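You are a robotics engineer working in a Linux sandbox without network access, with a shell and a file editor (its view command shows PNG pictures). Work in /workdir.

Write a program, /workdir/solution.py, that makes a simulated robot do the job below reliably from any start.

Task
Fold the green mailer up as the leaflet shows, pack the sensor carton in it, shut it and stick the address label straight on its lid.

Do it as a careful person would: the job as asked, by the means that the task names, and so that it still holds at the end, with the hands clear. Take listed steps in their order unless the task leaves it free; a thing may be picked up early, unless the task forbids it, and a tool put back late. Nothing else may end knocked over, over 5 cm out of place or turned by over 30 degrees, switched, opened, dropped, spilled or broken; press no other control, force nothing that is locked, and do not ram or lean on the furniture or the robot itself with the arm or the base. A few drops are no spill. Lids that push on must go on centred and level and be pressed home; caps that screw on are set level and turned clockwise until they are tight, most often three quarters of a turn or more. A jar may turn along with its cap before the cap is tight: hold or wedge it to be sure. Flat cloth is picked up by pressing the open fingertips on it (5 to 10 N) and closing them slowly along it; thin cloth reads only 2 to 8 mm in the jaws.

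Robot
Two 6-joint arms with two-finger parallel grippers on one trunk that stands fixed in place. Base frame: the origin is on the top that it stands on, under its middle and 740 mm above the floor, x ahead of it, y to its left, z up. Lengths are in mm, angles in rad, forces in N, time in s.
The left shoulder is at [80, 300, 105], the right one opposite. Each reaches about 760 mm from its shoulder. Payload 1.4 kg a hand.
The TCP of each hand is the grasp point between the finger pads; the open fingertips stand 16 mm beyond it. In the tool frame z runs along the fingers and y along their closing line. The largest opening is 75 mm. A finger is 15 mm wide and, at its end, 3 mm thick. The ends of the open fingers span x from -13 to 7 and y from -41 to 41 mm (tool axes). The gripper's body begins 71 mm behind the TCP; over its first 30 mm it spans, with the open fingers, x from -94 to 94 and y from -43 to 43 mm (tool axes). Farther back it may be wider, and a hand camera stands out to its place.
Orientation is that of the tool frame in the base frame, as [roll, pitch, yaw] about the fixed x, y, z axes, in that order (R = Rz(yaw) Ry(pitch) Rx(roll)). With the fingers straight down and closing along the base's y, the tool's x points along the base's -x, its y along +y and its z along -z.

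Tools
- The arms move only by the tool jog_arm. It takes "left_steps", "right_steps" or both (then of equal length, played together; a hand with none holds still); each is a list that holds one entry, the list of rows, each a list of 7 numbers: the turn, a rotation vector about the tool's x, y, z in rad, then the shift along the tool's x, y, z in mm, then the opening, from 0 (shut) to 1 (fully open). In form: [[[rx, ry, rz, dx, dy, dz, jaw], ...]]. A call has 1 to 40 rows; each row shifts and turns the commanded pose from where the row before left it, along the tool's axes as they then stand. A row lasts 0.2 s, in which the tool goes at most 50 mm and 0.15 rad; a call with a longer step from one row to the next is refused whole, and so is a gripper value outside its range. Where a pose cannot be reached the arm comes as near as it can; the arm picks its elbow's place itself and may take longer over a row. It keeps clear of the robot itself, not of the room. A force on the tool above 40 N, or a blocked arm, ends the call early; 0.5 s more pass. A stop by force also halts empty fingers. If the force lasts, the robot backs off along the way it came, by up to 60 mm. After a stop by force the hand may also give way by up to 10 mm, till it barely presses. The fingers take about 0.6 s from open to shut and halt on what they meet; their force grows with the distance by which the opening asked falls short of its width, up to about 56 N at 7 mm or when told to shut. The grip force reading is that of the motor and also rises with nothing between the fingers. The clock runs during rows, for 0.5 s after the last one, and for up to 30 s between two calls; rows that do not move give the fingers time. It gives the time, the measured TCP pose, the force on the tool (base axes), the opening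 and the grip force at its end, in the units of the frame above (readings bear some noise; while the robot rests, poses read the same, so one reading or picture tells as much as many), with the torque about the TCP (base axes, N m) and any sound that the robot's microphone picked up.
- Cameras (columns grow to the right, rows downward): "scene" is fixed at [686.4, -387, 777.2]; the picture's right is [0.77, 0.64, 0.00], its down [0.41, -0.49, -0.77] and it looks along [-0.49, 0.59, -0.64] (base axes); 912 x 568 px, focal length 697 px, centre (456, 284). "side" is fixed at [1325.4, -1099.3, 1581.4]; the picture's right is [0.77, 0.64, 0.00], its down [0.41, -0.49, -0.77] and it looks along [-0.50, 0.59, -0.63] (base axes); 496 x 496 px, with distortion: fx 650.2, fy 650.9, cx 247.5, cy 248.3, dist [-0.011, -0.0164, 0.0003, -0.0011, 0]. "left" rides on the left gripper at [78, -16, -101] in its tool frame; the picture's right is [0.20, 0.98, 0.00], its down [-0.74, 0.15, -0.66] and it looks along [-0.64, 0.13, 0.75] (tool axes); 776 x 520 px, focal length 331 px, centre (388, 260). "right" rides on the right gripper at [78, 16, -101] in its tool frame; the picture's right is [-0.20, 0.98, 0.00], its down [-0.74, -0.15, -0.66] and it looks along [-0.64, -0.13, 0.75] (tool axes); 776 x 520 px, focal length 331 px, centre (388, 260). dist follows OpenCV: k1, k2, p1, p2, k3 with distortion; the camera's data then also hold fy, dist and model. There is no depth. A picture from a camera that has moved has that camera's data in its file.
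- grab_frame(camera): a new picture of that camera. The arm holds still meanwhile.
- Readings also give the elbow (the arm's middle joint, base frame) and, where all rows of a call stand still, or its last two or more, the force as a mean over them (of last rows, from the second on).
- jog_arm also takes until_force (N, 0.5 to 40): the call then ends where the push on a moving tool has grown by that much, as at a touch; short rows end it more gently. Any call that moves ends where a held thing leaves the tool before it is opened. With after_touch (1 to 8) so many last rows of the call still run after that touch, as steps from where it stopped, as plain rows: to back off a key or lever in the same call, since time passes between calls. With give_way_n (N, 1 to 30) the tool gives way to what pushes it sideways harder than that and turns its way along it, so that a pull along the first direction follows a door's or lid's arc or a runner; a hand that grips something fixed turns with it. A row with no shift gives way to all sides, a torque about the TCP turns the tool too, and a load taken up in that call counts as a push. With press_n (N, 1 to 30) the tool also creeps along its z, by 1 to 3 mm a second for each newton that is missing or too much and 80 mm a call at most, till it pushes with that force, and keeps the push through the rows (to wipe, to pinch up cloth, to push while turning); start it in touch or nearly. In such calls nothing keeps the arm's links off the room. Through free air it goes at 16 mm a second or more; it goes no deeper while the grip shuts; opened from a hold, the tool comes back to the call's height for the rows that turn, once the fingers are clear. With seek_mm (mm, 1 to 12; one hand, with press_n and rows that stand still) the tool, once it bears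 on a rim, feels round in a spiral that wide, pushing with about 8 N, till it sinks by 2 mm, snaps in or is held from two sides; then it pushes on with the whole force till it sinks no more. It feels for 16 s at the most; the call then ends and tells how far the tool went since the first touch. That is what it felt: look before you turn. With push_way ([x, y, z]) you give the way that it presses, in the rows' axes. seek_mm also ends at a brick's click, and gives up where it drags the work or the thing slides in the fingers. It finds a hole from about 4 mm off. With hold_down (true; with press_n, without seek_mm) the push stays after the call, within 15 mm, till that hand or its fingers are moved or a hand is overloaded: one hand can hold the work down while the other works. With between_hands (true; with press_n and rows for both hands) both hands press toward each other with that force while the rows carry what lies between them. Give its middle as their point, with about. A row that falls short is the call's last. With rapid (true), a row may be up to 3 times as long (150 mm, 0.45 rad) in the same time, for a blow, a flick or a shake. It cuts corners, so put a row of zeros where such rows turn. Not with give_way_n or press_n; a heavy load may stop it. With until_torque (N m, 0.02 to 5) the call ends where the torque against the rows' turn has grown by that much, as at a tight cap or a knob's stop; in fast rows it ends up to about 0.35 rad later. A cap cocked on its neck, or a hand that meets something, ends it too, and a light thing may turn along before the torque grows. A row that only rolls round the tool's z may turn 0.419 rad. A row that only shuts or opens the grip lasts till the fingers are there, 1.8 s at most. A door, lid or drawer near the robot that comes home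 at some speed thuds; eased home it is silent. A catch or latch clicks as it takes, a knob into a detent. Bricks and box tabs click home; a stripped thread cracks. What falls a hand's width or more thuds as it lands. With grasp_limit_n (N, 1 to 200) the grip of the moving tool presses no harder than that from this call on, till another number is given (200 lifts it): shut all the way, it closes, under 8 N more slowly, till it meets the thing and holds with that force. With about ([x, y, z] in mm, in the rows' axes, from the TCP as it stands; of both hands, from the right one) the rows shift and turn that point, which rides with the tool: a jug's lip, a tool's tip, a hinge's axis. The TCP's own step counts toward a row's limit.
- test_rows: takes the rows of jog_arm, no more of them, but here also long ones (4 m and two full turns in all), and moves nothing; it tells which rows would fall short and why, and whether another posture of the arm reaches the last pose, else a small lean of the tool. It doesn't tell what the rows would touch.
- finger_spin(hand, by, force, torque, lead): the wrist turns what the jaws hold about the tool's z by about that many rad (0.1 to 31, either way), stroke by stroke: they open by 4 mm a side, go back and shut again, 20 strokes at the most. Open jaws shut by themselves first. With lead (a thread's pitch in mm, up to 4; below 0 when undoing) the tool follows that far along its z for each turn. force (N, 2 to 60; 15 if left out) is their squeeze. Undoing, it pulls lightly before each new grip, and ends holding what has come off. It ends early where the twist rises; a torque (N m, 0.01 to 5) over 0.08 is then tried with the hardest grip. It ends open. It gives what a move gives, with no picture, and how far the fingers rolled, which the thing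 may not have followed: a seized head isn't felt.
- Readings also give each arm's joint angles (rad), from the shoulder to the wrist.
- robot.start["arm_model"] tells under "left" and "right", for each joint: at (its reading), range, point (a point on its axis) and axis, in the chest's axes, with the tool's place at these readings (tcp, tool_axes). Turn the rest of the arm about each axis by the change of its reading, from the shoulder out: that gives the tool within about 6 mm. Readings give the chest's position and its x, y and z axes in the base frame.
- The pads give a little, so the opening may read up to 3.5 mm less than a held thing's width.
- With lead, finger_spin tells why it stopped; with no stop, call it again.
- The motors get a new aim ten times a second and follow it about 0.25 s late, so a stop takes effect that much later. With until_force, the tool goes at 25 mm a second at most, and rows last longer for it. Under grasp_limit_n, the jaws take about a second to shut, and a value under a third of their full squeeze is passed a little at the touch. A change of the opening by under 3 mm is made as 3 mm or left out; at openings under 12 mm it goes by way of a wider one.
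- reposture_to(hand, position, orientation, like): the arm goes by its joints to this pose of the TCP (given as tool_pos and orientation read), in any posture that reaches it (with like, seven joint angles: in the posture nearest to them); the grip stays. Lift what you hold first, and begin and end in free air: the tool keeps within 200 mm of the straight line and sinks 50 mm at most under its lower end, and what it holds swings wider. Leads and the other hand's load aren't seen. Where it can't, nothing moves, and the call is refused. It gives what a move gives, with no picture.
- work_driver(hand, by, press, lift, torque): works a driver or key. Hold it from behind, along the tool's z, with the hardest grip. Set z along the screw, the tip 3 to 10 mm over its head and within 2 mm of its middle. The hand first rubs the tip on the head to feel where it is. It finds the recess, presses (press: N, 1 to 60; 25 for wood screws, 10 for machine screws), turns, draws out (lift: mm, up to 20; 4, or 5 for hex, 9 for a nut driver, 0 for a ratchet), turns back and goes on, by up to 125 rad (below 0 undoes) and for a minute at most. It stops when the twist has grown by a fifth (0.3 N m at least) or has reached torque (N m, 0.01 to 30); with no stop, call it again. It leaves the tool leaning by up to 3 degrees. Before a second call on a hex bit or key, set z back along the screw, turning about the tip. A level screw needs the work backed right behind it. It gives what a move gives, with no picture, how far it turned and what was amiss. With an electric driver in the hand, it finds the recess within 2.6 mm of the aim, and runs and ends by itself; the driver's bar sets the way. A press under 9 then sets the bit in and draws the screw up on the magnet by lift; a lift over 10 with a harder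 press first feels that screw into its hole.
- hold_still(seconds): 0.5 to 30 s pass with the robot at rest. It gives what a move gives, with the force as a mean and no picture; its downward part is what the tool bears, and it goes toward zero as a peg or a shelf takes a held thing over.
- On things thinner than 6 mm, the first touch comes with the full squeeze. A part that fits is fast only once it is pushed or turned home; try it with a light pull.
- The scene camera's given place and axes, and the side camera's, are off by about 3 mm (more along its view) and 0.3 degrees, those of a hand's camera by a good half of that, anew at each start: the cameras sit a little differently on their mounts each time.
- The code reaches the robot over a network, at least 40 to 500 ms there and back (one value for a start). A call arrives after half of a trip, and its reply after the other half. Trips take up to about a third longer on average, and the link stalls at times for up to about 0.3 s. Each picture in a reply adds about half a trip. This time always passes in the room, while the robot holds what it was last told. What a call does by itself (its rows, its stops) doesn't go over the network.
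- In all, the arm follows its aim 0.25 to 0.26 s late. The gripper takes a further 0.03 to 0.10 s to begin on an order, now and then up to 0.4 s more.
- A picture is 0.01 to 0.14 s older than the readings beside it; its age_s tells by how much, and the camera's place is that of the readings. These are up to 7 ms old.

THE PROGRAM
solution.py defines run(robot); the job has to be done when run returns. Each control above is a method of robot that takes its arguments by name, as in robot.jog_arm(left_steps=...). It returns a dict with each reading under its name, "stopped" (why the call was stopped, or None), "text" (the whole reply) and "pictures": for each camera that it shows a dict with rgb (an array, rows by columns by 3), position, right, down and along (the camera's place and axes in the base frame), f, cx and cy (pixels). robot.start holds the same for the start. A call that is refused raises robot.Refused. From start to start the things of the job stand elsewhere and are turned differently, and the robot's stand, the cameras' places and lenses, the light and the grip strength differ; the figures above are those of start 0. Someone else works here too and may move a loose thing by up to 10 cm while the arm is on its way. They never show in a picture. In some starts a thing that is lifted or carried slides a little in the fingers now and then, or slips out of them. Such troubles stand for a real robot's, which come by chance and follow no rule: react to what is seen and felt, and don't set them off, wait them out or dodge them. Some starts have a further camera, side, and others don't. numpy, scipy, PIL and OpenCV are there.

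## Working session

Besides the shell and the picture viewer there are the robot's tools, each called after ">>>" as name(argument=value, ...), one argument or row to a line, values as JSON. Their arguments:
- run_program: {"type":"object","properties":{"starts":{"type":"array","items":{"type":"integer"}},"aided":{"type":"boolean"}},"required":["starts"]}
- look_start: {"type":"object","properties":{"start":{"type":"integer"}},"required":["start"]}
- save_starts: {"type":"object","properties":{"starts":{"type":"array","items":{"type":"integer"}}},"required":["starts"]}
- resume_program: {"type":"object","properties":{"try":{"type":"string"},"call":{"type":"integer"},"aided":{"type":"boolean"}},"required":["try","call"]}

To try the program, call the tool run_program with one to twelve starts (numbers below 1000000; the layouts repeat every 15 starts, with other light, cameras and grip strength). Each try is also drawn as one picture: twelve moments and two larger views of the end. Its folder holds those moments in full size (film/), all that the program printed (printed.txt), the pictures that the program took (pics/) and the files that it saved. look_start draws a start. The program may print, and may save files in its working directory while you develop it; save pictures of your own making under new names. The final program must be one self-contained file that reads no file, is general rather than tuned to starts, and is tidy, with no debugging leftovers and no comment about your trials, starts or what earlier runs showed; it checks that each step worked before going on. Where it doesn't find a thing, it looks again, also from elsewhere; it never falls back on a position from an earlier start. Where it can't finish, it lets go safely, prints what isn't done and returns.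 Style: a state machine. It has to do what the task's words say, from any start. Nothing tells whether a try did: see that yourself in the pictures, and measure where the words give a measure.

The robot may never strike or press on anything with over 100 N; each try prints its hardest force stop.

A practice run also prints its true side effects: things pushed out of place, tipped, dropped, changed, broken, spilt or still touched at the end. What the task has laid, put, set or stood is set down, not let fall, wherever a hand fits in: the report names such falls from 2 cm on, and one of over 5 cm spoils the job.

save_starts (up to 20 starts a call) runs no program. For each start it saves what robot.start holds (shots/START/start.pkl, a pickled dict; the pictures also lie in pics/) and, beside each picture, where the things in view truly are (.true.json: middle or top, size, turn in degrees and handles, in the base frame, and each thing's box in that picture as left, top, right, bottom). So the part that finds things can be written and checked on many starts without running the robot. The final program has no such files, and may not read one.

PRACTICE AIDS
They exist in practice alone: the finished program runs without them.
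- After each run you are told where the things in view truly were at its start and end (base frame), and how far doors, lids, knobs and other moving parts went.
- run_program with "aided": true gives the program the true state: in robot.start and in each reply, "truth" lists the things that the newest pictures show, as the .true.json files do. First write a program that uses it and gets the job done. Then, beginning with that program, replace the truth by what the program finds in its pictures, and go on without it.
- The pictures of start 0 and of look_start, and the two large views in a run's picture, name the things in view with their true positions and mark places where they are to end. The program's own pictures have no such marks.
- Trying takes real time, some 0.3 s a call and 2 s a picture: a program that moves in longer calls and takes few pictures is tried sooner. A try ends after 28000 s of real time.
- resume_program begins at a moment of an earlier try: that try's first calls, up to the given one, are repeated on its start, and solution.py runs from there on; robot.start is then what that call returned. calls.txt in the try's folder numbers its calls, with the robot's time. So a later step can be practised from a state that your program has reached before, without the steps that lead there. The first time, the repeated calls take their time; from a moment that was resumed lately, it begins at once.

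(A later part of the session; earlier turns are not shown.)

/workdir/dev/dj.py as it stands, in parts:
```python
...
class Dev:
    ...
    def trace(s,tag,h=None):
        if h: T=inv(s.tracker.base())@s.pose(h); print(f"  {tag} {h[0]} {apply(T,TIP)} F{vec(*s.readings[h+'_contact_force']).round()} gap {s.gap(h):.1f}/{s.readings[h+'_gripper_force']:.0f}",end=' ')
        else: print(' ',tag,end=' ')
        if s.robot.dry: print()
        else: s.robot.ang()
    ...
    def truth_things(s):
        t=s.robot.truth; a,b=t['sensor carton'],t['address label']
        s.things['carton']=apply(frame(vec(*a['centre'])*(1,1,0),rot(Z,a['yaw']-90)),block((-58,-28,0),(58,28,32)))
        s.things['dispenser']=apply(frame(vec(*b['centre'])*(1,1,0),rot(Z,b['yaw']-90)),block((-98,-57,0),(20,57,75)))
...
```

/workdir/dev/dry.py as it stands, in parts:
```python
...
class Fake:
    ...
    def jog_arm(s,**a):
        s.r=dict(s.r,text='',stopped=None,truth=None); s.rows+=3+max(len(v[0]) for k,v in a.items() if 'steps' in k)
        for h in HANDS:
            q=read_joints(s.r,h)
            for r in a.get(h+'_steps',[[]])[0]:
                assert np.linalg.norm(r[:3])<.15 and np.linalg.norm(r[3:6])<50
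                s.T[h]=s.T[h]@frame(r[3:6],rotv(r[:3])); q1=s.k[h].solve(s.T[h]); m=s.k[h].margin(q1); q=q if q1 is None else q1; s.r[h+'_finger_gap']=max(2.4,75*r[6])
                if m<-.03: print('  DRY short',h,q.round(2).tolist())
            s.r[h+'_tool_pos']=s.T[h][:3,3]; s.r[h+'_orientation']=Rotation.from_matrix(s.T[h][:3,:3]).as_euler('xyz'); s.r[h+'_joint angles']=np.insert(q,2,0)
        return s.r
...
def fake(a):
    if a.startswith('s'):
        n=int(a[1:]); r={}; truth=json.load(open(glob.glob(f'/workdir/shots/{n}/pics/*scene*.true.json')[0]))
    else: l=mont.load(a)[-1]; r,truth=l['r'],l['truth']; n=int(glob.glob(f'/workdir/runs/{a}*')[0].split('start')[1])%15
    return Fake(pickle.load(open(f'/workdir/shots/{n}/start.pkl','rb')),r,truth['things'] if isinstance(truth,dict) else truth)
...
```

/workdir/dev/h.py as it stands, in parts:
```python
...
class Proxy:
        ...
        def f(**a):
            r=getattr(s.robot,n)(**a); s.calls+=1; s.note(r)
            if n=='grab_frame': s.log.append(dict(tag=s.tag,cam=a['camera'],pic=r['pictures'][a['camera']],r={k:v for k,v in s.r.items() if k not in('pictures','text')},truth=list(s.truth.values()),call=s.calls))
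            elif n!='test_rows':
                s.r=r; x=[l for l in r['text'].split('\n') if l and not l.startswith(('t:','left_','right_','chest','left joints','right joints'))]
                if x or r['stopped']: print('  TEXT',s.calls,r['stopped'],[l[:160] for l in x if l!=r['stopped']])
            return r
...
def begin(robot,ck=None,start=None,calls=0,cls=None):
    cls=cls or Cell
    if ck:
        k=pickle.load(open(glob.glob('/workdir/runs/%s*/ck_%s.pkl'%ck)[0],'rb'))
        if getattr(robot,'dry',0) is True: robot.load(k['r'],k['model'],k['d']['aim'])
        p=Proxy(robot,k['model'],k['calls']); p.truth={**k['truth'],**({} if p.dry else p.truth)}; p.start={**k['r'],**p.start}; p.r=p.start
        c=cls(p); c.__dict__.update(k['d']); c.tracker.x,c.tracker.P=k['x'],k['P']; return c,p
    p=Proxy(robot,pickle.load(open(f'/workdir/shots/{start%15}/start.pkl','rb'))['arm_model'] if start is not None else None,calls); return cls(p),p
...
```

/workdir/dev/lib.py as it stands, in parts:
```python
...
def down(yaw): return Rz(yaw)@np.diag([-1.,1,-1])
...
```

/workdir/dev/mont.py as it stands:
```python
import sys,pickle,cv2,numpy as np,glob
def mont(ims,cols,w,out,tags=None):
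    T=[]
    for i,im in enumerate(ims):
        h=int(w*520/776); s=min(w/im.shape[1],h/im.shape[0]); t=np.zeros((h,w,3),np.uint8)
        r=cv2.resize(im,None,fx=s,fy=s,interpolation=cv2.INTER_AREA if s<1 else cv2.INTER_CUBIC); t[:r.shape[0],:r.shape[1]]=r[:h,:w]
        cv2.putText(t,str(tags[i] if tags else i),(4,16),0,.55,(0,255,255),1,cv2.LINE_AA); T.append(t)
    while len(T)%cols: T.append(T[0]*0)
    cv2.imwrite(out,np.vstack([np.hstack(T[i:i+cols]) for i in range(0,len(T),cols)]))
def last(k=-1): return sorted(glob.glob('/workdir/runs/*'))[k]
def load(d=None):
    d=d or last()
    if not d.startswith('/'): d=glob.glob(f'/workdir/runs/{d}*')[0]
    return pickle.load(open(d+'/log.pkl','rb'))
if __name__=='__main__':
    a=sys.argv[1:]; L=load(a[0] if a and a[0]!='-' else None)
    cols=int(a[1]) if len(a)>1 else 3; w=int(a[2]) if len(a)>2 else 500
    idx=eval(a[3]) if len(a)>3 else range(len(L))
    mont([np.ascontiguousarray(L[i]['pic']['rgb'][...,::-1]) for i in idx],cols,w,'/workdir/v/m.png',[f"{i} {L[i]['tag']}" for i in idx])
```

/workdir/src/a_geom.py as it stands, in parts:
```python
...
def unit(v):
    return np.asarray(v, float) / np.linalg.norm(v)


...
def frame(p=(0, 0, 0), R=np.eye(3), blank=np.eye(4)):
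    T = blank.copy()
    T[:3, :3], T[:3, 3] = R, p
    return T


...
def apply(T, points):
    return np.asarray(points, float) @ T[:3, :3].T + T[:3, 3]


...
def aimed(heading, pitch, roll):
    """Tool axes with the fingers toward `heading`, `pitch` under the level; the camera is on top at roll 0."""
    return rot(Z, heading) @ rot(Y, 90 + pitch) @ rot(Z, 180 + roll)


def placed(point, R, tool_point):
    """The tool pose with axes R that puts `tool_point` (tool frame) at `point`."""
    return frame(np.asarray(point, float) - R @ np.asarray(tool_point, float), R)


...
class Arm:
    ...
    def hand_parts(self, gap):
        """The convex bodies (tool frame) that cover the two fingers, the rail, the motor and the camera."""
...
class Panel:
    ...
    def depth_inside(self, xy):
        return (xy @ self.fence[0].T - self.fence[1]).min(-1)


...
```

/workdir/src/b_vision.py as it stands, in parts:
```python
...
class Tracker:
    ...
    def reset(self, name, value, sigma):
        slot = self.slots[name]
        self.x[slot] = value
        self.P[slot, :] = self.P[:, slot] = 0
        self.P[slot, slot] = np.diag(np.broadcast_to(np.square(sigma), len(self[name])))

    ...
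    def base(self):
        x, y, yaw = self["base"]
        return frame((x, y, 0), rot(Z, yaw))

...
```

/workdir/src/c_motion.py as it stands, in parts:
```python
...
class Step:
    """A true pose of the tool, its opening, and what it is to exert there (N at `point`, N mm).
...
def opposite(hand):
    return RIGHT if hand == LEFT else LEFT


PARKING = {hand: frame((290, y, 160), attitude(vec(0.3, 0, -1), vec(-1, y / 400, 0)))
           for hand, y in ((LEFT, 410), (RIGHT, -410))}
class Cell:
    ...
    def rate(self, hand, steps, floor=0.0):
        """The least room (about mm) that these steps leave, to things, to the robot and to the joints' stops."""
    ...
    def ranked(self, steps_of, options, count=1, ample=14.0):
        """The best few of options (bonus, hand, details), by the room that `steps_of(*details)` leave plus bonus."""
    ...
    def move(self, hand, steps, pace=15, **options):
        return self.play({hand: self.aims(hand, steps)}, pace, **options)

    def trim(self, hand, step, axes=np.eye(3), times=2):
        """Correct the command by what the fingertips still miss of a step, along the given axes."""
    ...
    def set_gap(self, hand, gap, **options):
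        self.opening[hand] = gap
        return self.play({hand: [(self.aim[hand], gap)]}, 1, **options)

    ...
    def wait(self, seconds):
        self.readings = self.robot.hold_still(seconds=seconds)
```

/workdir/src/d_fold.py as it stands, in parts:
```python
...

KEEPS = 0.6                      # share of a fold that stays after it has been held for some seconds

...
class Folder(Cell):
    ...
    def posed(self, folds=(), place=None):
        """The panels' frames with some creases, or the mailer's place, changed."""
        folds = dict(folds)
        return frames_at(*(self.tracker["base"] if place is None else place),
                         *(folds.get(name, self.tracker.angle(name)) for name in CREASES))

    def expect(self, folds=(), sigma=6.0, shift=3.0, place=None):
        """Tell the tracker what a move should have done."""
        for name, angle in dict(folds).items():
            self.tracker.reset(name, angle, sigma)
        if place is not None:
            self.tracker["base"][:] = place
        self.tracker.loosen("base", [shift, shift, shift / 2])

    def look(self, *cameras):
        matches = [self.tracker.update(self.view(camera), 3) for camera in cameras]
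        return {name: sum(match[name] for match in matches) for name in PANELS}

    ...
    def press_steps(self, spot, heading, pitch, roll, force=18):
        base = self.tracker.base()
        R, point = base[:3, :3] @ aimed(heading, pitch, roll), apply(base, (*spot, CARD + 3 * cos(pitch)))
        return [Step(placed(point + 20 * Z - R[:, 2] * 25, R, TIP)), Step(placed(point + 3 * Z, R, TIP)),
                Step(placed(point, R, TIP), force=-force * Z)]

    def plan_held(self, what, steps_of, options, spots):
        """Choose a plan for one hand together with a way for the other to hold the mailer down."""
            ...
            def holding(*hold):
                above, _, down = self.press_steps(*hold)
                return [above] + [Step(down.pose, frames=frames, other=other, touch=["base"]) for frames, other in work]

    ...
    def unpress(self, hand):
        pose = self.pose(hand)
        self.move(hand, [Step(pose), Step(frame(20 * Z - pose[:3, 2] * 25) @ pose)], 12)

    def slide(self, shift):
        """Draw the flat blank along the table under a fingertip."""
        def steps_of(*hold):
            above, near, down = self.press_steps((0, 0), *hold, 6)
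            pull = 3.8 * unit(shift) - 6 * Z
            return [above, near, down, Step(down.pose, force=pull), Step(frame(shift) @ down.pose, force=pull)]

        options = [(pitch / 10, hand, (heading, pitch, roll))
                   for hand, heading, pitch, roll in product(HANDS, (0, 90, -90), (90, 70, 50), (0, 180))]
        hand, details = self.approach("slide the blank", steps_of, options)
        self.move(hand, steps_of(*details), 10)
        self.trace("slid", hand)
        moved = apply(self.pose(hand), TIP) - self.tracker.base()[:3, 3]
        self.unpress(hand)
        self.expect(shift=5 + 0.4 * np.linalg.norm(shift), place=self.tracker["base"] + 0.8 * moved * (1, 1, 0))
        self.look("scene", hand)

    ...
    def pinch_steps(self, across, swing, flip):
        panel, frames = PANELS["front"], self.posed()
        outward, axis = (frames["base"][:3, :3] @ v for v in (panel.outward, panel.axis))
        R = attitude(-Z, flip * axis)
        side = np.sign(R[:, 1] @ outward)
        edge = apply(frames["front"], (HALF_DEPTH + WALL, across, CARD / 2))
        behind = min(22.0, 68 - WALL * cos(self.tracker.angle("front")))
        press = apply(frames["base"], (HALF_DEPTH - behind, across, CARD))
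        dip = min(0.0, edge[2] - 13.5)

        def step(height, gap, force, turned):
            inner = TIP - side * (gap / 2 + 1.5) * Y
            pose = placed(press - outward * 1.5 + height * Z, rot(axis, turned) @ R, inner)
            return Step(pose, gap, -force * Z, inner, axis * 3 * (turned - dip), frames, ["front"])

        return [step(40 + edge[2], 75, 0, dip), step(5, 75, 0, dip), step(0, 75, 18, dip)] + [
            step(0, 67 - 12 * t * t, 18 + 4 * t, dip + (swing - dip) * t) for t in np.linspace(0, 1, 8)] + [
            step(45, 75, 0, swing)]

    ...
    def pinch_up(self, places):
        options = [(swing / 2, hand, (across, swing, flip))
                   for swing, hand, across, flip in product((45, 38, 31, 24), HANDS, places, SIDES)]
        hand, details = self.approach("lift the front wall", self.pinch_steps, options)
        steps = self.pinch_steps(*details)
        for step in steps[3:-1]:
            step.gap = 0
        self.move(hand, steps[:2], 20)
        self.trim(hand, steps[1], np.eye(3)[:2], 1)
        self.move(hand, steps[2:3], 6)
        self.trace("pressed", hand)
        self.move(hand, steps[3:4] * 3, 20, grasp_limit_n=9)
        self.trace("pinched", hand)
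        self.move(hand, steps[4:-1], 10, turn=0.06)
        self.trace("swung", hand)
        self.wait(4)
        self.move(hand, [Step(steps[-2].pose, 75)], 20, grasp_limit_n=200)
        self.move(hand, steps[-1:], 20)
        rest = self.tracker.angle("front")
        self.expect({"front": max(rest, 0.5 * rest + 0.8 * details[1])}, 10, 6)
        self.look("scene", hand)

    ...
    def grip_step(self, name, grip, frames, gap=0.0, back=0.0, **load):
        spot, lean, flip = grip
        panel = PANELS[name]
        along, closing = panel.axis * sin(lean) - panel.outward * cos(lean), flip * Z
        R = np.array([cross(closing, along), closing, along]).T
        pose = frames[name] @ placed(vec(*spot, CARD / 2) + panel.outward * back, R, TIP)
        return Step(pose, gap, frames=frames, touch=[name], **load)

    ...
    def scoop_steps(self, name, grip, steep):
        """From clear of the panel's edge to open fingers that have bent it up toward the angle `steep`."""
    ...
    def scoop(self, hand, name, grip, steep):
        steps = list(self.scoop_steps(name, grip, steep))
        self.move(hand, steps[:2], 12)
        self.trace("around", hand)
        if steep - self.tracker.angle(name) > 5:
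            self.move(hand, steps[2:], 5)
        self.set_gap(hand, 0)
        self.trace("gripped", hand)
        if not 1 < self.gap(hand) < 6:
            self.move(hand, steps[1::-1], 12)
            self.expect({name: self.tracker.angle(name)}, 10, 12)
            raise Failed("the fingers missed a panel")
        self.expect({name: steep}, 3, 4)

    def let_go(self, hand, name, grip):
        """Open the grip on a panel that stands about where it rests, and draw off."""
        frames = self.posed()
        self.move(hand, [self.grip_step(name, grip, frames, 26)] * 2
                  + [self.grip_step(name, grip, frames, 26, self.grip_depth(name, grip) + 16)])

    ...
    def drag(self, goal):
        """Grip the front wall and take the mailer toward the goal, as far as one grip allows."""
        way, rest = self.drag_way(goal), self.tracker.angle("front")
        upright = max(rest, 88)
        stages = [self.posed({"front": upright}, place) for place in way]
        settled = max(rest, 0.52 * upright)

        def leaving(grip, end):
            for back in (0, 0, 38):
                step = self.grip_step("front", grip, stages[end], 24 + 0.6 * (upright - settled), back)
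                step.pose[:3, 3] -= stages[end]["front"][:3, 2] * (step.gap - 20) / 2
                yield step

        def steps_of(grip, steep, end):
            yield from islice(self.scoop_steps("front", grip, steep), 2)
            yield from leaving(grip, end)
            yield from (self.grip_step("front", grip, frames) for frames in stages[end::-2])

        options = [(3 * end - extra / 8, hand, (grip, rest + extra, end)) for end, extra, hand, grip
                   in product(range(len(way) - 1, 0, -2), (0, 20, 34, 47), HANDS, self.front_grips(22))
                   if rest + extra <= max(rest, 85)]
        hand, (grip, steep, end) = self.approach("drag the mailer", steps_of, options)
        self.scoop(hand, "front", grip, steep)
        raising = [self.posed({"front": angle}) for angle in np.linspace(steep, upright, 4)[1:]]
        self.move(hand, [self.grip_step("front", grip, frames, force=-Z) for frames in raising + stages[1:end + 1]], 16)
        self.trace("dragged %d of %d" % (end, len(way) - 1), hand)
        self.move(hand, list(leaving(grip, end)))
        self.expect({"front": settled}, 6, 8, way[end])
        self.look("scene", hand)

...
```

>>> run_program(
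  starts=[1,2],
  aided=true,
)

```text
start 1: the program ran to its end; ended at 228 s after 97 calls; force stops 0; side effects: none; picture: runs/023_start1/film.png
truly, at the start (base frame, mm): green mailer middle [199.0, 242.0, 2.0], turned 103.0 degrees; sensor carton middle [136.0, -116.0, 16.0], turned 91.0 degrees; green mailer inside top [195.0, 241.0, 3.0], turned 103.0 degrees; address label middle [124.0, 554.0, 75.0], turned 91.0 degrees; green mailer front wall middle [282.0, 262.0, 2.0], turned to 0.0 degrees (shut 90.0, open 0.0); green mailer right front ear middle [256.0, 368.0, 2.0], turned to -0.0 degrees (shut 90.0, open 0.0); green mailer left front ear middle [307.0, 154.0, 2.0], turned to -0.0 degrees (shut 90.0, open 0.0); green mailer right outer wall middle [172.0, 356.0, 2.0], turned to -0.0 degrees (shut 90.0, open 0.0); green mailer left outer wall middle [226.0, 127.0, 2.0], turned to -0.0 degrees (shut 90.0, open 0.0); green mailer right wall top middle [164.0, 388.0, 2.0], turned to 0.0 degrees (shut 90.0, open 0.0); green mailer left wall top middle [234.0, 96.0, 2.0], turned to 0.0 degrees (shut 90.0, open 0.0); green mailer right inner wall middle [157.0, 418.0, 2.0], turned to 0.0 degrees (shut 90.0, open 0.0); green mailer left inner wall middle [241.0, 65.0, 2.0], turned to 0.0 degrees (shut 90.0, open 0.0); green mailer back wall middle [116.0, 222.0, 2.0], turned to -0.0 degrees (shut 90.0, open 0.0); green mailer right back ear middle [92.0, 329.0, 2.0], turned to 0.0 degrees (shut 90.0, open 0.0); green mailer left back ear middle [143.0, 115.0, 2.0], turned to 0.0 degrees (shut 90.0, open 0.0)
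truly, at the end (base frame, mm): green mailer middle [326.0, 72.0, 2.0], turned -89.0 degrees; sensor carton middle [136.0, -116.0, 16.0], turned 91.0 degrees; green mailer inside top [330.0, 72.0, 3.0], turned -89.0 degrees; address label middle [124.0, 554.0, 75.0], turned 91.0 degrees; green mailer front wall middle [266.0, 71.0, 30.0], turned to 82.6 degrees (shut 90.0, open 0.0); green mailer left front ear middle [264.0, 181.0, 29.0], turned to -1.1 degrees (shut 90.0, open 0.0); green mailer right front ear middle [268.0, -39.0, 29.0], turned to -1.1 degrees (shut 90.0, open 0.0); green mailer left outer wall middle [324.0, 189.0, 2.0], turned to 0.0 degrees (shut 90.0, open 0.0); green mailer right outer wall middle [329.0, -45.0, 2.0], turned to 0.1 degrees (shut 90.0, open 0.0); green mailer left wall top middle [323.0, 222.0, 2.0], turned to 0.1 degrees (shut 90.0, open 0.0); green mailer back wall middle [412.0, 74.0, 2.0], turned to -0.1 degrees (shut 90.0, open 0.0); green mailer right wall top middle [329.0, -78.0, 2.0], turned to 0.0 degrees (shut 90.0, open 0.0); green mailer left back ear middle [408.0, 183.0, 2.0], turned to 0.5 degrees (shut 90.0, open 0.0); green mailer left inner wall middle [323.0, 254.0, 2.0], turned to -0.1 degrees (shut 90.0, open 0.0); green mailer right back ear middle [413.0, -36.0, 2.0], turned to 0.7 degrees (shut 90.0, open 0.0); green mailer right inner wall middle [330.0, -110.0, 2.0], turned to -0.1 degrees (shut 90.0, open 0.0)
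truly, parts that move: green mailer front wall turns from 90 (shut) to 0 (open) degrees: 0 at the start, 0 to 139.3 on the way, 82.6 at the end; green mailer right front ear turns from 90 (shut) to 0 (open) degrees: -0 at the start, -6.6 to -0 on the way, -1.1 at the end; green mailer left front ear turns from 90 (shut) to 0 (open) degrees: -0 at the start, -6.6 to 0.1 on the way, -1.1 at the end; green mailer right outer wall turns from 90 (shut) to 0 (open) degrees: -0 at the start, -0 to 0.7 on the way, 0.1 at the end; green mailer left outer wall turns from 90 (shut) to 0 (open) degrees: -0 at the start, -0 to 0.7 on the way, 0 at the end; green mailer right wall top turns from 90 (shut) to 0 (open) degrees: 0 at the start, -0.1 to 0.1 on the way, 0 at the end; green mailer left wall top turns from 90 (shut) to 0 (open) degrees: 0 at the start, -0.2 to 0.1 on the way, 0.1 at the end; green mailer right inner wall turns from 90 (shut) to 0 (open) degrees: 0 at the start, -0.1 to 0 on the way, -0.1 at the end
.] 0 c58
  dragged 14 of 14 l [ -53.5 -102.1   54.7] F[-1.  0. 13.] gap 1.9/59 FR=85 | [ 313.   83. -177.] 0 c59
   look 22 sl [425 447] err [-3.9 -1.7 -0.3]
  after drag FR=49 | [ 318.   84. -178.] 0 c62
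   look 24 l [ 82 111] err [-3.5 -2.  -0.3]
  drag the mailer (((92.5, 0), -10, 1), np.float64(49.06537133339975), 1) l [101.5   0.7  54.9] F[-1. -1.  0.] gap 17.4/0 FR=49 | [ 318.   84. -178.] 0 c64
  around l [79.3 -0.1 31.4] F[-1. -2.  1.] gap 17.4/0 FR=49 | [ 318.   84. -178.] 0 c65
  gripped l [79.1  0.2 30.4] F[-0. -0.  0.] gap 2.5/59 FR=49 | [ 319.   83. -178.] 0 c66
  dragged 1 of 1 l [67.4  9.6 40.2] F[-0.  2.  0.] gap 2.5/59 FR=86 | [ 311.   74. -179.] 0 c67
   look 25 sl [456 478] err [-3.7 -0.4  0.1]
  after drag FR=49 | [ 319.   73. -179.] 0 c70
   look 27 l [ 86 110] err [-3.3 -0.3  0.1]
  drag the mailer (((92.5, 0), -10, 1), np.float64(49.248032858404926), 1) l [104.    1.4  56. ] F[-0.  0.  0.] gap 17.1/0 FR=49 | [ 319.   73. -179.] 0 c72
  around l [80.3  0.8 31.2] F[-0. -0.  1.] gap 17.1/0 FR=49 | [ 319.   73. -179.] 0 c73
  gripped l [79.4  0.4 30.9] F[-0. -0. -0.] gap 2.5/59 FR=48 | [ 319.   74. -179.] 0 c74
  dragged 1 of 1 l [65.6  3.9 40. ] F[ 1. -0.  1.] gap 2.5/59 FR=86 | [ 314.   70. -179.] 0 c75
   look 28 sl [460 478] err [-3.7 -0.4 -0.3]
  after drag FR=49 | [ 323.   71. -179.] 0 c78
   look 30 l [100 111] err [-3.4 -0.5 -0.3]
  drag the mailer (((92.5, 0), -10, 1), np.float64(49.38995212121214), 1) l [101.1   1.8  55.1] F[ 0. -0.  0.] gap 17.1/0 FR=49 | [ 323.   71. -179.] 0 c80
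  around l [79.4  1.9 32.4] F[-1. -1.  1.] gap 17.1/0 FR=49 | [ 323.   71. -179.] 0 c81
  gripped l [79.5  2.1 32. ] F[ 0. -1.  1.] gap 2.5/59 FR=49 | [ 323.   71. -179.] 0 c82
  dragged 1 of 1 l [67.2  2.6 41. ] F[3. 0. 4.] gap 2.5/59 FR=85 | [ 316.   71. -180.] 0 c83
   look 31 sl [460 475] err [-3.4 -0.5 -0.4]
  after drag FR=49 | [ 323.   71. -179.] 0 c86
CHECKPOINT drag 86
   look 33 l [116 143] err [-3.2 -0.3 -0.4]
  fold the front wall (((86.5, 0), -40, 1), np.float64(73.35969535591917)) l [91.4  2.9 59.5] F[-0. -1. -0.] gap 29.8/0 FR=49 | [ 323.   71. -179.] 0 c88
  around l [80.  -0.2 22.6] F[-1.  1.  0.] gap 29.8/0 FR=49 | [ 323.   71. -179.] 0 c89
  gripped l [64.1  1.4 32.9] F[-0. -0.  1.] gap 1.9/60 FR=70 | [ 324.   69. -179.] 2 c91
  over l [29.8  0.2 21.9] F[-2.  0.  3.] gap 2.2/59 FR=139 fe+=-3 fe-=-3 | [ 326.   70. -180.] 1 c92
   look 34 sl [383 427] err [-3.1  0.  -0.1]
  front FR=83 | [ 326.   72. -179.] 0 c97
CHECKPOINT front 97

start 2: the program ran to its end; ended at 193 s after 84 calls; force stops 0; side effects: none; picture: runs/023_start2/film.png
truly, at the start (base frame, mm): green mailer middle [215.0, 319.0, 2.0], turned 69.0 degrees; sensor carton middle [91.0, -84.0, 16.0], turned 90.0 degrees; green mailer inside top [212.0, 320.0, 3.0], turned 69.0 degrees; address label middle [87.0, 586.0, 75.0], turned 90.0 degrees; green mailer front wall middle [295.0, 288.0, 2.0], turned to 0.0 degrees (shut 90.0, open 0.0); green mailer right front ear middle [333.0, 391.0, 2.0], turned to -0.0 degrees (shut 90.0, open 0.0); green mailer left front ear middle [255.0, 186.0, 2.0], turned to -0.0 degrees (shut 90.0, open 0.0); green mailer right outer wall middle [257.0, 428.0, 2.0], turned to -0.0 degrees (shut 90.0, open 0.0); green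 mailer right wall top middle [269.0, 459.0, 2.0], turned to 0.0 degrees (shut 90.0, open 0.0); green mailer right inner wall middle [280.0, 488.0, 2.0], turned to 0.0 degrees (shut 90.0, open 0.0); green mailer left outer wall middle [174.0, 209.0, 2.0], turned to -0.0 degrees (shut 90.0, open 0.0); green mailer left wall top middle [162.0, 178.0, 2.0], turned to 0.0 degrees (shut 90.0, open 0.0); green mailer back wall middle [135.0, 349.0, 2.0], turned to -0.0 degrees (shut 90.0, open 0.0); green mailer right back ear middle [176.0, 451.0, 2.0], turned to 0.0 degrees (shut 90.0, open 0.0); green mailer left inner wall middle [151.0, 149.0, 2.0], turned to 0.0 degrees (shut 90.0, open 0.0); green mailer left back ear middle [98.0, 246.0, 2.0], turned to 0.0 degrees (shut 90.0, open 0.0)
truly, at the end (base frame, mm): green mailer middle [284.0, 67.0, 2.0], turned -89.0 degrees; sensor carton middle [91.0, -84.0, 16.0], turned 90.0 degrees; green mailer inside top [288.0, 67.0, 3.0], turned -89.0 degrees; address label middle [87.0, 586.0, 75.0], turned 90.0 degrees; green mailer front wall middle [224.0, 67.0, 30.0], turned to 82.4 degrees (shut 90.0, open 0.0); green mailer right front ear middle [225.0, -43.0, 29.0], turned to -1.1 degrees (shut 90.0, open 0.0); green mailer left front ear middle [222.0, 176.0, 29.0], turned to -1.1 degrees (shut 90.0, open 0.0); green mailer right outer wall middle [286.0, -50.0, 2.0], turned to 0.0 degrees (shut 90.0, open 0.0); green mailer left outer wall middle [283.0, 185.0, 2.0], turned to 0.1 degrees (shut 90.0, open 0.0); green mailer right wall top middle [286.0, -82.0, 2.0], turned to 0.0 degrees (shut 90.0, open 0.0); green mailer back wall middle [370.0, 68.0, 1.0], turned to -0.3 degrees (shut 90.0, open 0.0); green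 mailer right back ear middle [370.0, -41.0, 2.0], turned to 0.7 degrees (shut 90.0, open 0.0); green mailer left wall top middle [283.0, 217.0, 2.0], turned to 0.0 degrees (shut 90.0, open 0.0); green mailer right inner wall middle [286.0, -114.0, 2.0], turned to 0.0 degrees (shut 90.0, open 0.0); green mailer left back ear middle [367.0, 178.0, 2.0], turned to 0.3 degrees (shut 90.0, open 0.0); green mailer left inner wall middle [282.0, 249.0, 2.0], turned to -0.0 degrees (shut 90.0, open 0.0)
truly, parts that move: green mailer front wall turns from 90 (shut) to 0 (open) degrees: 0 at the start, 0 to 139 on the way, 82.4 at the end; green mailer right front ear turns from 90 (shut) to 0 (open) degrees: -0 at the start, -6 to 0.1 on the way, -1.1 at the end; green mailer left front ear turns from 90 (shut) to 0 (open) degrees: -0 at the start, -6 to -0 on the way, -1.1 at the end; green mailer right outer wall turns from 90 (shut) to 0 (open) degrees: -0 at the start, -0.1 to 0.9 on the way, 0 at the end; green mailer right wall top turns from 90 (shut) to 0 (open) degrees: 0 at the start, 0 to 0 on the way, 0 at the end; green mailer right inner wall turns from 90 (shut) to 0 (open) degrees: 0 at the start, 0 to 0 on the way, 0 at the end; green mailer left outer wall turns from 90 (shut) to 0 (open) degrees: -0 at the start, -0.4 to 0.1 on the way, 0.1 at the end; green mailer left wall top turns from 90 (shut) to 0 (open) degrees: 0 at the start, 0 to 0 on the way, 0 at the end
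[248. 322. -19.] 1 c41
  dragged 12 of 12 l [  65.5 -301.5   41.3] F[0. 2. 2.] gap 4.8/8 FR=79 | [ 274.   73. -176.] 1 c42
   look 17 sl [401 419] err [ 0.6 -0.9  0.2]
  after drag FR=44 | [ 280.   73. -175.] 0 c45
   look 19 l [128 168] err [ 1.1 -1.1  0.2]
  drag the mailer (((92.5, 0), -20, 1), np.float64(64.76848104002346), 1) l [98.2  2.1 53.9] F[ 0. -2.  0.] gap 25.5/0 FR=44 | [ 280.   73. -175.] 0 c47
  around l [84.4  0.6 26.6] F[-1.  0.  0.] gap 25.5/0 FR=44 | [ 280.   73. -175.] 0 c48
  gripped l [71.4  0.7 34.4] F[-0.  1.  0.] gap 2.4/55 FR=62 | [ 279.   72. -174.] 1 c50
  dragged 1 of 1 l [69.3 -0.9 40.5] F[ 1. -1.  1.] gap 2.4/54 FR=83 | [ 271.   68. -178.] 2 c51
   look 20 sl [419 429] err [ 0.6 -0.8  0.3]
  after drag FR=45 | [ 280.   68. -179.] 0 c54
   look 22 l [136 170] err [ 1.1 -0.9  0.4]
  drag the mailer (((92.5, 0), -20, 1), np.float64(66.1018092188672), 1) l [97.   1.3 59.6] F[-1.  0.  1.] gap 25.5/0 FR=45 | [ 280.   68. -179.] 0 c56
  around l [82.8  2.3 27.4] F[-0. -1.  1.] gap 25.5/0 FR=45 | [ 280.   68. -179.] 0 c57
  gripped l [70.4  1.2 34.2] F[-0.  1. -0.] gap 2.4/54 FR=63 | [ 279.   69. -178.] 1 c59
  dragged 1 of 1 l [69.7 -0.5 39.5] F[ 0. -1.  0.] gap 2.4/54 FR=83 | [ 270.   69. -179.] 2 c60
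   look 23 sl [423 428] err [ 0.1 -0.9  0.1]
  after drag FR=46 | [ 279.   70. -179.] 0 c63
   look 25 l [150 168] err [ 0.6 -0.8  0.2]
  drag the mailer (((92.5, 0), -20, 1), np.float64(66.6405178514654), 1) l [98.7  2.  58. ] F[-1.  0.  1.] gap 25.2/0 FR=46 | [ 279.   70. -179.] 0 c65
  around l [83.3  0.1 26.3] F[-0. -1.  1.] gap 25.2/0 FR=46 | [ 279.   70. -179.] 0 c66
  gripped l [69.9 -0.7 34.7] F[-1.  0.  1.] gap 2.4/54 FR=64 | [ 277.   70. -178.] 1 c68
  dragged 1 of 1 l [67.5  1.2 39. ] F[ 0. -0.  0.] gap 2.4/54 FR=84 | [ 271.   68. -179.] 2 c69
   look 26 sl [424 427] err [ 1.  -0.9 -0. ]
  after drag FR=47 | [ 278.   68. -179.] 0 c72
CHECKPOINT drag 72
   look 28 r [136 159] err [ 1.  -0.9 -0.1]
  fold the front wall (((86.5, 0), 30, -1), np.float64(71.1926546369852)) r [93.9  3.8 59.1] F[ 0. -0. -0.] gap 29.9/0 FR=47 | [ 278.   68. -179.] 0 c75
  around r [81.7  2.3 20.2] F[-0. -1.  0.] gap 29.9/0 FR=47 | [ 278.   68. -179.] 0 c76
  gripped r [65.7  3.8 28.4] F[ 0. -0.  1.] gap 2.0/54 FR=70 | [ 279.   68. -179.] 1 c78
  over r [32.9  3.7 18.2] F[-3. -2.  4.] gap 2.0/54 FR=138 fe+=-3 fe-=-3 | [ 282.   69. -178.] 1 c79
   look 29 sr [308 337] err [ 0.8  0.  -0.3]
  front FR=82 | [ 284.   67. -179.] 0 c84
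CHECKPOINT front 84
```

```bash
cd /workdir; for r in runs/023*; do echo == $r; head -24 $r/printed.txt | sed 's/np.float64//g' | cut -c1-170; done
```

```text
== runs/023_start1
edge 394.0
CHECKPOINT cal 18
   look 9 l [103 107] err [-3.8 -0.2  0.2]
  slide the blank (90, 90, 0) l [-0.8  0.1 49.6] F[-1. -0. -0.] gap 0.0/45  | [199. 242.  13.] 0 c20
  slid l [127.3 -32.9   1.4] F[-2. -1.  3.] gap 0.0/45  | [274. 244.  12.] 0 c21
   look 10 sl [286 294] err [-4.1  0.3 -0.1]
  done  | [275. 244.  12.] 0 c24
   look 12 l [154 155] err [-4.3  0.2 -0. ]
  slide the blank (0, 90, 180) l [ 2.   0.3 48.9] F[-2.  0.  0.] gap 0.0/45  | [275. 244.  12.] 0 c26
  slid l [ 52.9 -13.2   1.7] F[-3.  0.  3.] gap 0.0/45  | [304. 242.  11.] 0 c27
   look 13 sl [357 360] err [-4.6 -0.3  0.1]
  done  | [305. 242.  11.] 0 c30
   look 15 l [107 107] err [-4.6 -0.3  0.1]
  lift the front wall (-30, 45, -1) l [ 84.  -28.8  37.1] F[-1. -1.  0.] gap 75.0/0  | [305. 242.  11.] 0 c32
  pressed l [ 90.8 -32.3  -7.1] F[-0.  0. 17.] gap 75.0/1  | [305. 242.  11.] 0 c35
  pinched l [ 85.8 -32.2  -5.9] F[ 2.  0. 18.] gap 61.7/10  | [306. 242.  11.] 0 c36
  swung l [ 67.2 -31.6  16.8] F[ 6.  0. 16.] gap 53.6/5 FR=51 | [300. 240.  11.] 0 c37
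   look 16 sl [235 241] err [-3.8 -0.2 -0.2]
  done FR=26 | [294. 239.  11.] 0 c42
   look 18 l [109 111] err [-3.8 -0.1 -0.2]
  lift the front wall (-60, 45, -1) l [ 77.6 -59.7  72. ] F[-2.  1.  0.] gap 74.7/0 FR=26 | [294. 239.  11.] 0 c44
  pressed l [ 79.9 -61.9   1.8] F[ 0.  0. 16.] gap 74.7/0 FR=26 | [294. 239.  11.] 0 c46
  pinched l [ 76.5 -62.2   1.6] F[-0. -1. 17.] gap 66.0/8 FR=26 | [295. 239.  11.] 0 c47
  swung l [ 64.4 -62.8  19.3] F[ 6.  1. 15.] gap 47.4/8 FR=73 | [289. 238.  10.] 0 c48
== runs/023_start2
edge 356.0
CHECKPOINT cal 18
   look 9 l [118 121] err [ 7.2 -1.7  0.3]
   ADOPT
  slide the blank (90, 90, 180) l [ 1.2 -0.  48.4] F[ 1. -0.  0.] gap 0.0/40  | [215. 319. -21.] 0 c21
  slid l [54.6 21.8  5.4] F[-4.  1.  6.] gap 0.0/40  | [259. 317. -20.] 0 c22
   look 11 sl [326 341] err [ 0.7 -0.2 -0.2]
  done  | [260. 317. -20.] 0 c25
   look 13 l [127 128] err [ 0.8 -0.3 -0.3]
  lift the front wall (60, 45, 1) l [82.5 59.3 36.8] F[-3. -1. -1.] gap 74.8/0  | [260. 317. -20.] 0 c27
  pressed l [89.4 63.3 -3.7] F[-1.  0. 18.] gap 75.0/1  | [260. 317. -20.] 0 c29
  pinched l [83.7 63.3 -3.1] F[-1.  1. 20.] gap 62.6/12  | [261. 317. -20.] 0 c30
  swung l [69.9 60.4 21.6] F[ 4. -2. 17.] gap 53.6/9 FR=58 | [259. 317. -20.] 0 c31
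   look 14 sl [262 268] err [-0.2  0.  -0.1]
  done FR=30 | [255. 319. -20.] 0 c36
CHECKPOINT lift 36
   look 16 l [139 144] err [-0.2  0.4 -0.1]
  drag the mailer (((92.5, 55), -30, 1), (76.21174304178864), 12) l [98.9 51.8 45.6] F[ 1. -2.  1.] gap 41.7/0 FR=30 | [255. 319. -20.] 0 c38
  around l [89.8 52.3 13.8] F[ 0. -0.  0.] gap 41.7/0 FR=30 | [255. 319. -20.] 0 c39
  TEXT 40 stopped in row 8 (left hand): the held thing left the tool; the commanded pose is now the measured one []
  gripped l [64.  54.  37.7] F[-0.  0.  2.] gap 4.8/7 FR=68 | [248. 322. -19.] 1 c41
  dragged 12 of 12 l [  65.5 -301.5   41.3] F[0. 2. 2.] gap 4.8/8 FR=79 | [ 274.   73. -176.] 1 c42
   look 17 sl [401 419] err [ 0.6 -0.9  0.2]
  after drag FR=44 | [ 280.   73. -175.] 0 c45
```

```bash
cd /workdir; python3 - <<'E'
s=open('src/d_fold.py').read()
s=s.replace('''        return [Step(placed(point + 20 * Z - R[:, 2] * 25, R, TIP)), Step(placed(point + 3 * Z, R, TIP)),
                Step(placed(point, R, TIP), force=-force * Z)]
''','''        down = placed(point, R, TIP)
        return [Step(frame(20 * Z - R[:, 2] * 25) @ down), Step(frame(4 * Z) @ down),
                *[Step(frame(-2 * Z) @ down, force=-2 * Z)] * 3, Step(down, force=-force * Z)]
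''')
s=s.replace("above, _, down = self.press_steps(*hold)","above, *_, down = self.press_steps(*hold)")
s=s.replace('''            above, near, down = self.press_steps((0, 0), *hold, 6)
            pull = 3.8 * unit(shift) - 6 * Z
            return [above, near, down, Step(down.pose, force=pull), Step(frame(shift) @ down.pose, force=pull)]
''','''            steps, pull = self.press_steps((-35, 0), *hold, 7), 4 * unit(shift) - 8 * Z
            return steps + [Step(frame(shift * t) @ steps[-1].pose, force=pull) for t in (0, 0.65, 1.3)]
''').replace('''        moved = apply(self.pose(hand), TIP) - self.tracker.base()[:3, 3]
''','').replace("self.expect(shift=5 + 0.4 * np.linalg.norm(shift), place=self.tracker[\"base\"] + 0.8 * moved * (1, 1, 0))","self.expect(shift=5 + 0.25 * np.linalg.norm(shift), place=self.tracker[\"base\"] + 0.9 * shift)")
s=s.replace('''        return [step(40 + edge[2], 75, 0, dip), step(5, 75, 0, dip), step(0, 75, 18, dip)] + [
''','''        return [step(40 + edge[2], 75, 0, dip), step(5, 75, 0, dip), step(-2, 75, 2, dip), step(0, 75, 18, dip)] + [
''').replace("for step in steps[3:-1]:","for step in steps[4:-1]:").replace("self.move(hand, steps[2:3], 6)","self.move(hand, steps[2:3] * 3 + steps[3:4], 6)").replace("steps[3:4] * 3, 20, grasp","steps[4:5] * 3, 20, grasp").replace("self.move(hand, steps[4:-1], 10, turn","self.move(hand, steps[5:-1], 10, turn")
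s=s.replace("self.move(hand, [Step(steps[-2].pose, 75)], 20, grasp_limit_n=200)","self.move(hand, [Step(steps[-2].pose, 75)], 20)")
s=s.replace('''        self.set_gap(hand, 0)
        self.trace("gripped", hand)''','''        self.set_gap(hand, 0, grasp_limit_n=GRIP)
        self.trace("gripped", hand)''')
s=s.replace("KEEPS = 0.6                      # share","GRIP = 48    # N\nKEEPS = 0.6  # share")
s=s.replace('''        self.trace("dragged %d of %d" % (end, len(way) - 1), hand)
        self.move(hand, list(leaving(grip, end)))
''','''        self.trim(hand, self.grip_step("front", grip, stages[end]), np.eye(3)[:2], 1)
        self.trace("dragged %d of %d" % (end, len(way) - 1), hand)
        self.move(hand, list(leaving(grip, end)))
''')
s+='''
    # The back wall is folded by a wing of the lid: up to plumb while the other hand holds the base,
    # then over it while the hand itself pushes the crease onto the table.

    def back_step(self, wing, grip, back, bend, push=0.0):
        frames = self.posed({"back": back, "lid": -LID_BACK * min(1, back / 60), wing: bend})
        step = self.grip_step(wing, grip, frames, force=-push * Z)
        step.point = apply(inv(step.pose), apply(frames["lid"], (-115, wing[1] * 77, 0)))
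        step.touch += ["lid"]
        return step

    def wing_grips(self, leans):
        return [(hand, ("wing", s), ((-180, s * 103), lean * s, flip))
                for (hand, s), lean, flip in product(((LEFT, -1), (RIGHT, 1)), leans, SIDES)]

    def raise_back(self, top):
        rest = self.tracker.angle("back")

        def raising(wing, grip, bend, last, count):
            return [self.back_step(wing, grip, rest + (top - rest) * t, bend + (last - bend) * t)
                    for t in np.linspace(0, 1, count)]

        def steps_of(wing, grip, bend, last):
            return [*islice(self.scoop_steps(wing, grip, bend), 2), *raising(wing, grip, bend, last, 4),
                    self.back_step(wing, grip, KEEPS * top, last)]

        options = [(-(bend + last) / 4, hand, (wing, grip, bend, last)) for (hand, wing, grip), bend, last
                   in product(self.wing_grips((-30, -15, 0, 15, 30)), (15, 25, 35, 45), (0, 15, 30)) if last <= bend]
        hand, (wing, grip, bend, last) = self.approach_held(
            "raise the back wall", steps_of, options, lambda s: [(10, 0), (10, -35 * s)])
        self.scoop(hand, wing, grip, bend)
        self.move(hand, raising(wing, grip, bend, last, 10)[1:])
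        self.trace("up", hand)
        self.wait(6)
        self.move(hand, [self.back_step(wing, grip, back, last) for back in np.linspace(top, KEEPS * top, 5)[1:]])
        self.expect({"back": KEEPS * top, "lid": 0, wing: last}, 6, 3)
        self.let_go(hand, wing, grip)
        self.expect({wing: max(0, 0.5 * bend - 8)}, 6, 1)
        self.unpress(opposite(hand))
        self.look("scene", hand)

    def fold_back(self, top):
        rest = self.tracker.angle("back")
        settled = max(rest, KEEPS * top)

        def steps_of(wing, grip, bend, last):
            return [*islice(self.scoop_steps(wing, grip, bend), 2),
                    self.back_step(wing, grip, 95, bend), self.back_step(wing, grip, top, last)]

        options = [(-(bend - last) / 4, hand, (wing, grip, bend + self.tracker.angle(wing), last))
                   for (hand, wing, grip), bend, last
                   in product(self.wing_grips((-60, -45, -30, -15, 15, 30, 45, 60)), (0, 12, 24), (0, -12))]
        hand, (wing, grip, bend, last) = self.approach("fold the back wall", steps_of, options)
        self.scoop(hand, wing, grip, bend)
        self.move(hand, [self.back_step(wing, grip, rest + (top - rest) * t, bend + (last - bend) * t, 8 * min(1, 3 * t))
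                         for t in np.linspace(0, 1, 10)[1:]])
        self.trace("over", hand)
        self.wait(9)
        self.move(hand, [self.back_step(wing, grip, top + (settled - top) * t, last * (1 - t), 8 * (1 - t))
                         for t in np.linspace(0, 1, 6)[1:]])
        self.trace("returned", hand)
        self.expect({"back": settled, "lid": 0, wing: 0}, 6, 10)
        self.let_go(hand, wing, grip)
        self.look("scene", hand)

    # An ear is swept round by the shut fingers.

    def touching(self, name, spot, R, frames):
        """The pose at which the shut fingers just touch the outside of a panel, their tip by `spot`."""
        pose = placed(apply(frames[name], (*spot, 0)), R, TIP)
        fingers = np.vstack([part.cloud for part in self.arms[LEFT].hand_parts(0)[:2]])
        local = apply(inv(frames[name]) @ pose, fingers)
        depth = local[PANELS[name].depth_inside(local[:, :2]) > -2, 2].max()
        return frame(-frames[name][:3, 2] * depth) @ pose

    def ear_steps(self, name, top, first, last, pitch, roll, count=4):
        panel, rest = PANELS[name], self.tracker.angle(name)
        side, spot = name[1], (np.sign(panel.corners[0, 0]) * 82, name[1] * 122)
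        steps = []
        for angle in [rest - 30, *np.linspace(rest, top, count)]:
            heading = -side * (90 + first + (last - first) * max(angle, 0) / top)
            R = self.tracker.base()[:3, :3] @ aimed(heading, pitch, side * roll)
            frames = self.posed({name: angle})
            push = max(0, panel.stiffness * min(angle - rest, 0.42 * angle + 7) / 37)
            steps.append(Step(self.touching(name, spot, R, frames), force=push * frames[name][:3, 2],
                              frames=self.posed({name: max(angle, rest)}), touch=[name]))
        pose = steps[0].pose
        return [Step(frame(-pose[:3, 2] * 35) @ pose)] + steps

    def fold_ear(self, name, top):
        hand, rest = RIGHT if name[1] > 0 else LEFT, self.tracker.angle(name)
        options = [(-abs(last - first) / 15, hand, (top, first, last, pitch, roll)) for first, last, pitch, roll
                   in product((-20, 0, 20, 40), (0, 20, 40, 60), (35, 50, 65), (0, 90, -90, 180)) if last >= first]
        hand, details = self.approach_held("fold an ear", partial(self.ear_steps, name), options,
                                           lambda s: [(0, -55 * s), (0, -30 * s)])
        steps = self.ear_steps(name, *details, 10)
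        self.move(hand, steps, 12)
        self.trace("swept", hand)
        self.trim(hand, steps[-1])
        self.trace("trimmed", hand)
        self.wait(7)
        settled = max(rest, KEEPS * top)
        self.expect({name: settled}, 7, 2)
        self.move(hand, self.ear_steps(name, *details)[::-1], 15)
        self.look("scene", hand)
'''
s=s.replace("GRIP = 48 ","LID_BACK = 8  # degrees by which the lid is kept leaning back\nGRIP = 48 ")
open('src/d_fold.py','w').write(s)
E
cd dev; cat > prim.py <<'E'
"""offline feasibility: a cell with a made-up state"""
from dj import *
from d_fold import *
import dry,io,contextlib
def cell(edge,place,folds,start=8,cls=J):
    c,p=begin(dry.fake(f's{start}'),cls=cls); c.truth_things(); c.table_edge=edge; t=c.tracker
    for h in HANDS: t.reset((h,'flex'),0,1e-6)
    t.reset('base',place,1)
    for n,a in folds.items(): t.reset(n,a,1)
    for h in HANDS:
        c.aim[h]=PARKING[h]; r=p.robot.r; p.robot.T[h]=PARKING[h]; r[h+'_joint angles']=np.insert(c.parking[h],2,0); r[h+'_tool_pos']=PARKING[h][:3,3]; r[h+'_orientation']=Rotation.from_matrix(PARKING[h][:3,:3]).as_euler('xyz')
    c.readings=p.robot.r
    return c
class Stop(Exception): pass
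def fmt(d): return str(d).replace('np.float64','').replace(' ','')
class Probe(J):
    def approach(s,what,steps_of,options):
        r=s.ranked(steps_of,options,1)
        raise Stop(' '.join(f'{s.rate(h,steps_of(*d),-99):.0f} {h[0]} {fmt(d)}' for _,h,d in r) or '--')
    def approach_held(s,what,steps_of,options,spots):
        try: h,d,hold=s.plan_held(what,steps_of,options,spots)
        except Failed: raise Stop('-- (worker alone: %s)'%bool(s.ranked(steps_of,options,1)))
        raise Stop(f'{s.rate(h,steps_of(*d),-99):.0f} {h[0]} {fmt(d)} hold {fmt(hold)}')
def probe(edge,place,folds,f,start=8):
    c=cell(edge,place,folds,start,Probe); t0=time.time()
    try: f(c)
    except Stop as e: return f'{e} [{time.time()-t0:.1f}s]'
E
cat > t7.py <<'E'
from prim import *
for edge,st in ((400,8),(345,2)):
  for y in (70,0):
    P=(edge-88,y,-180); print(P)
    print('  raise',probe(edge,P,{'front':83},lambda c:c.raise_back(100),st))
    print('  fold ',probe(edge,P,{'front':83,'back':58},lambda c:c.fold_back(140),st))
    for n in ('front ear','back ear'):
        for s in SIDES: print('  ',n,s,probe(edge,P,{'front':83,'back':83},lambda c:c.fold_ear((n,s),142),st))
E
python3 t7.py
```

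```text
(312, 70, -180)
  raise -- (worker alone: True) [1.1s]
  fold  4 r (('wing',1),((-180,103),15,1),(0.0),-12) [0.1s]
   front ear 1 -- (worker alone: True) [1.0s]
   front ear -1 -- (worker alone: True) [1.1s]
   back ear 1 -- (worker alone: True) [1.4s]
   back ear -1 -- (worker alone: False) [1.0s]
(312, 0, -180)
  raise -- (worker alone: False) [0.3s]
  fold  8 l (('wing',-1),((-180,-103),-15,-1),(12.0),-12) [0.1s]
   front ear 1 -- (worker alone: True) [1.1s]
   front ear -1 -- (worker alone: True) [1.1s]
   back ear 1 -- (worker alone: True) [1.4s]
   back ear -1 -- (worker alone: False) [1.2s]
(257, 70, -180)
  raise -- (worker alone: True) [1.0s]
  fold  8 r (('wing',1),((-180,103),45,1),(12.0),-12) [0.2s]
   front ear 1 -- (worker alone: True) [1.1s]
   front ear -1 -- (worker alone: True) [1.4s]
   back ear 1 -- (worker alone: True) [1.3s]
   back ear -1 -- (worker alone: False) [0.9s]
(257, 0, -180)
  raise -- (worker alone: True) [1.1s]
  fold  2 l (('wing',-1),((-180,-103),-15,1),(0.0),-12) [0.1s]
   front ear 1 -- (worker alone: True) [1.1s]
   front ear -1 -- (worker alone: True) [1.1s]
   back ear 1 -- (worker alone: True) [1.2s]
   back ear -1 -- (worker alone: False) [1.0s]
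```

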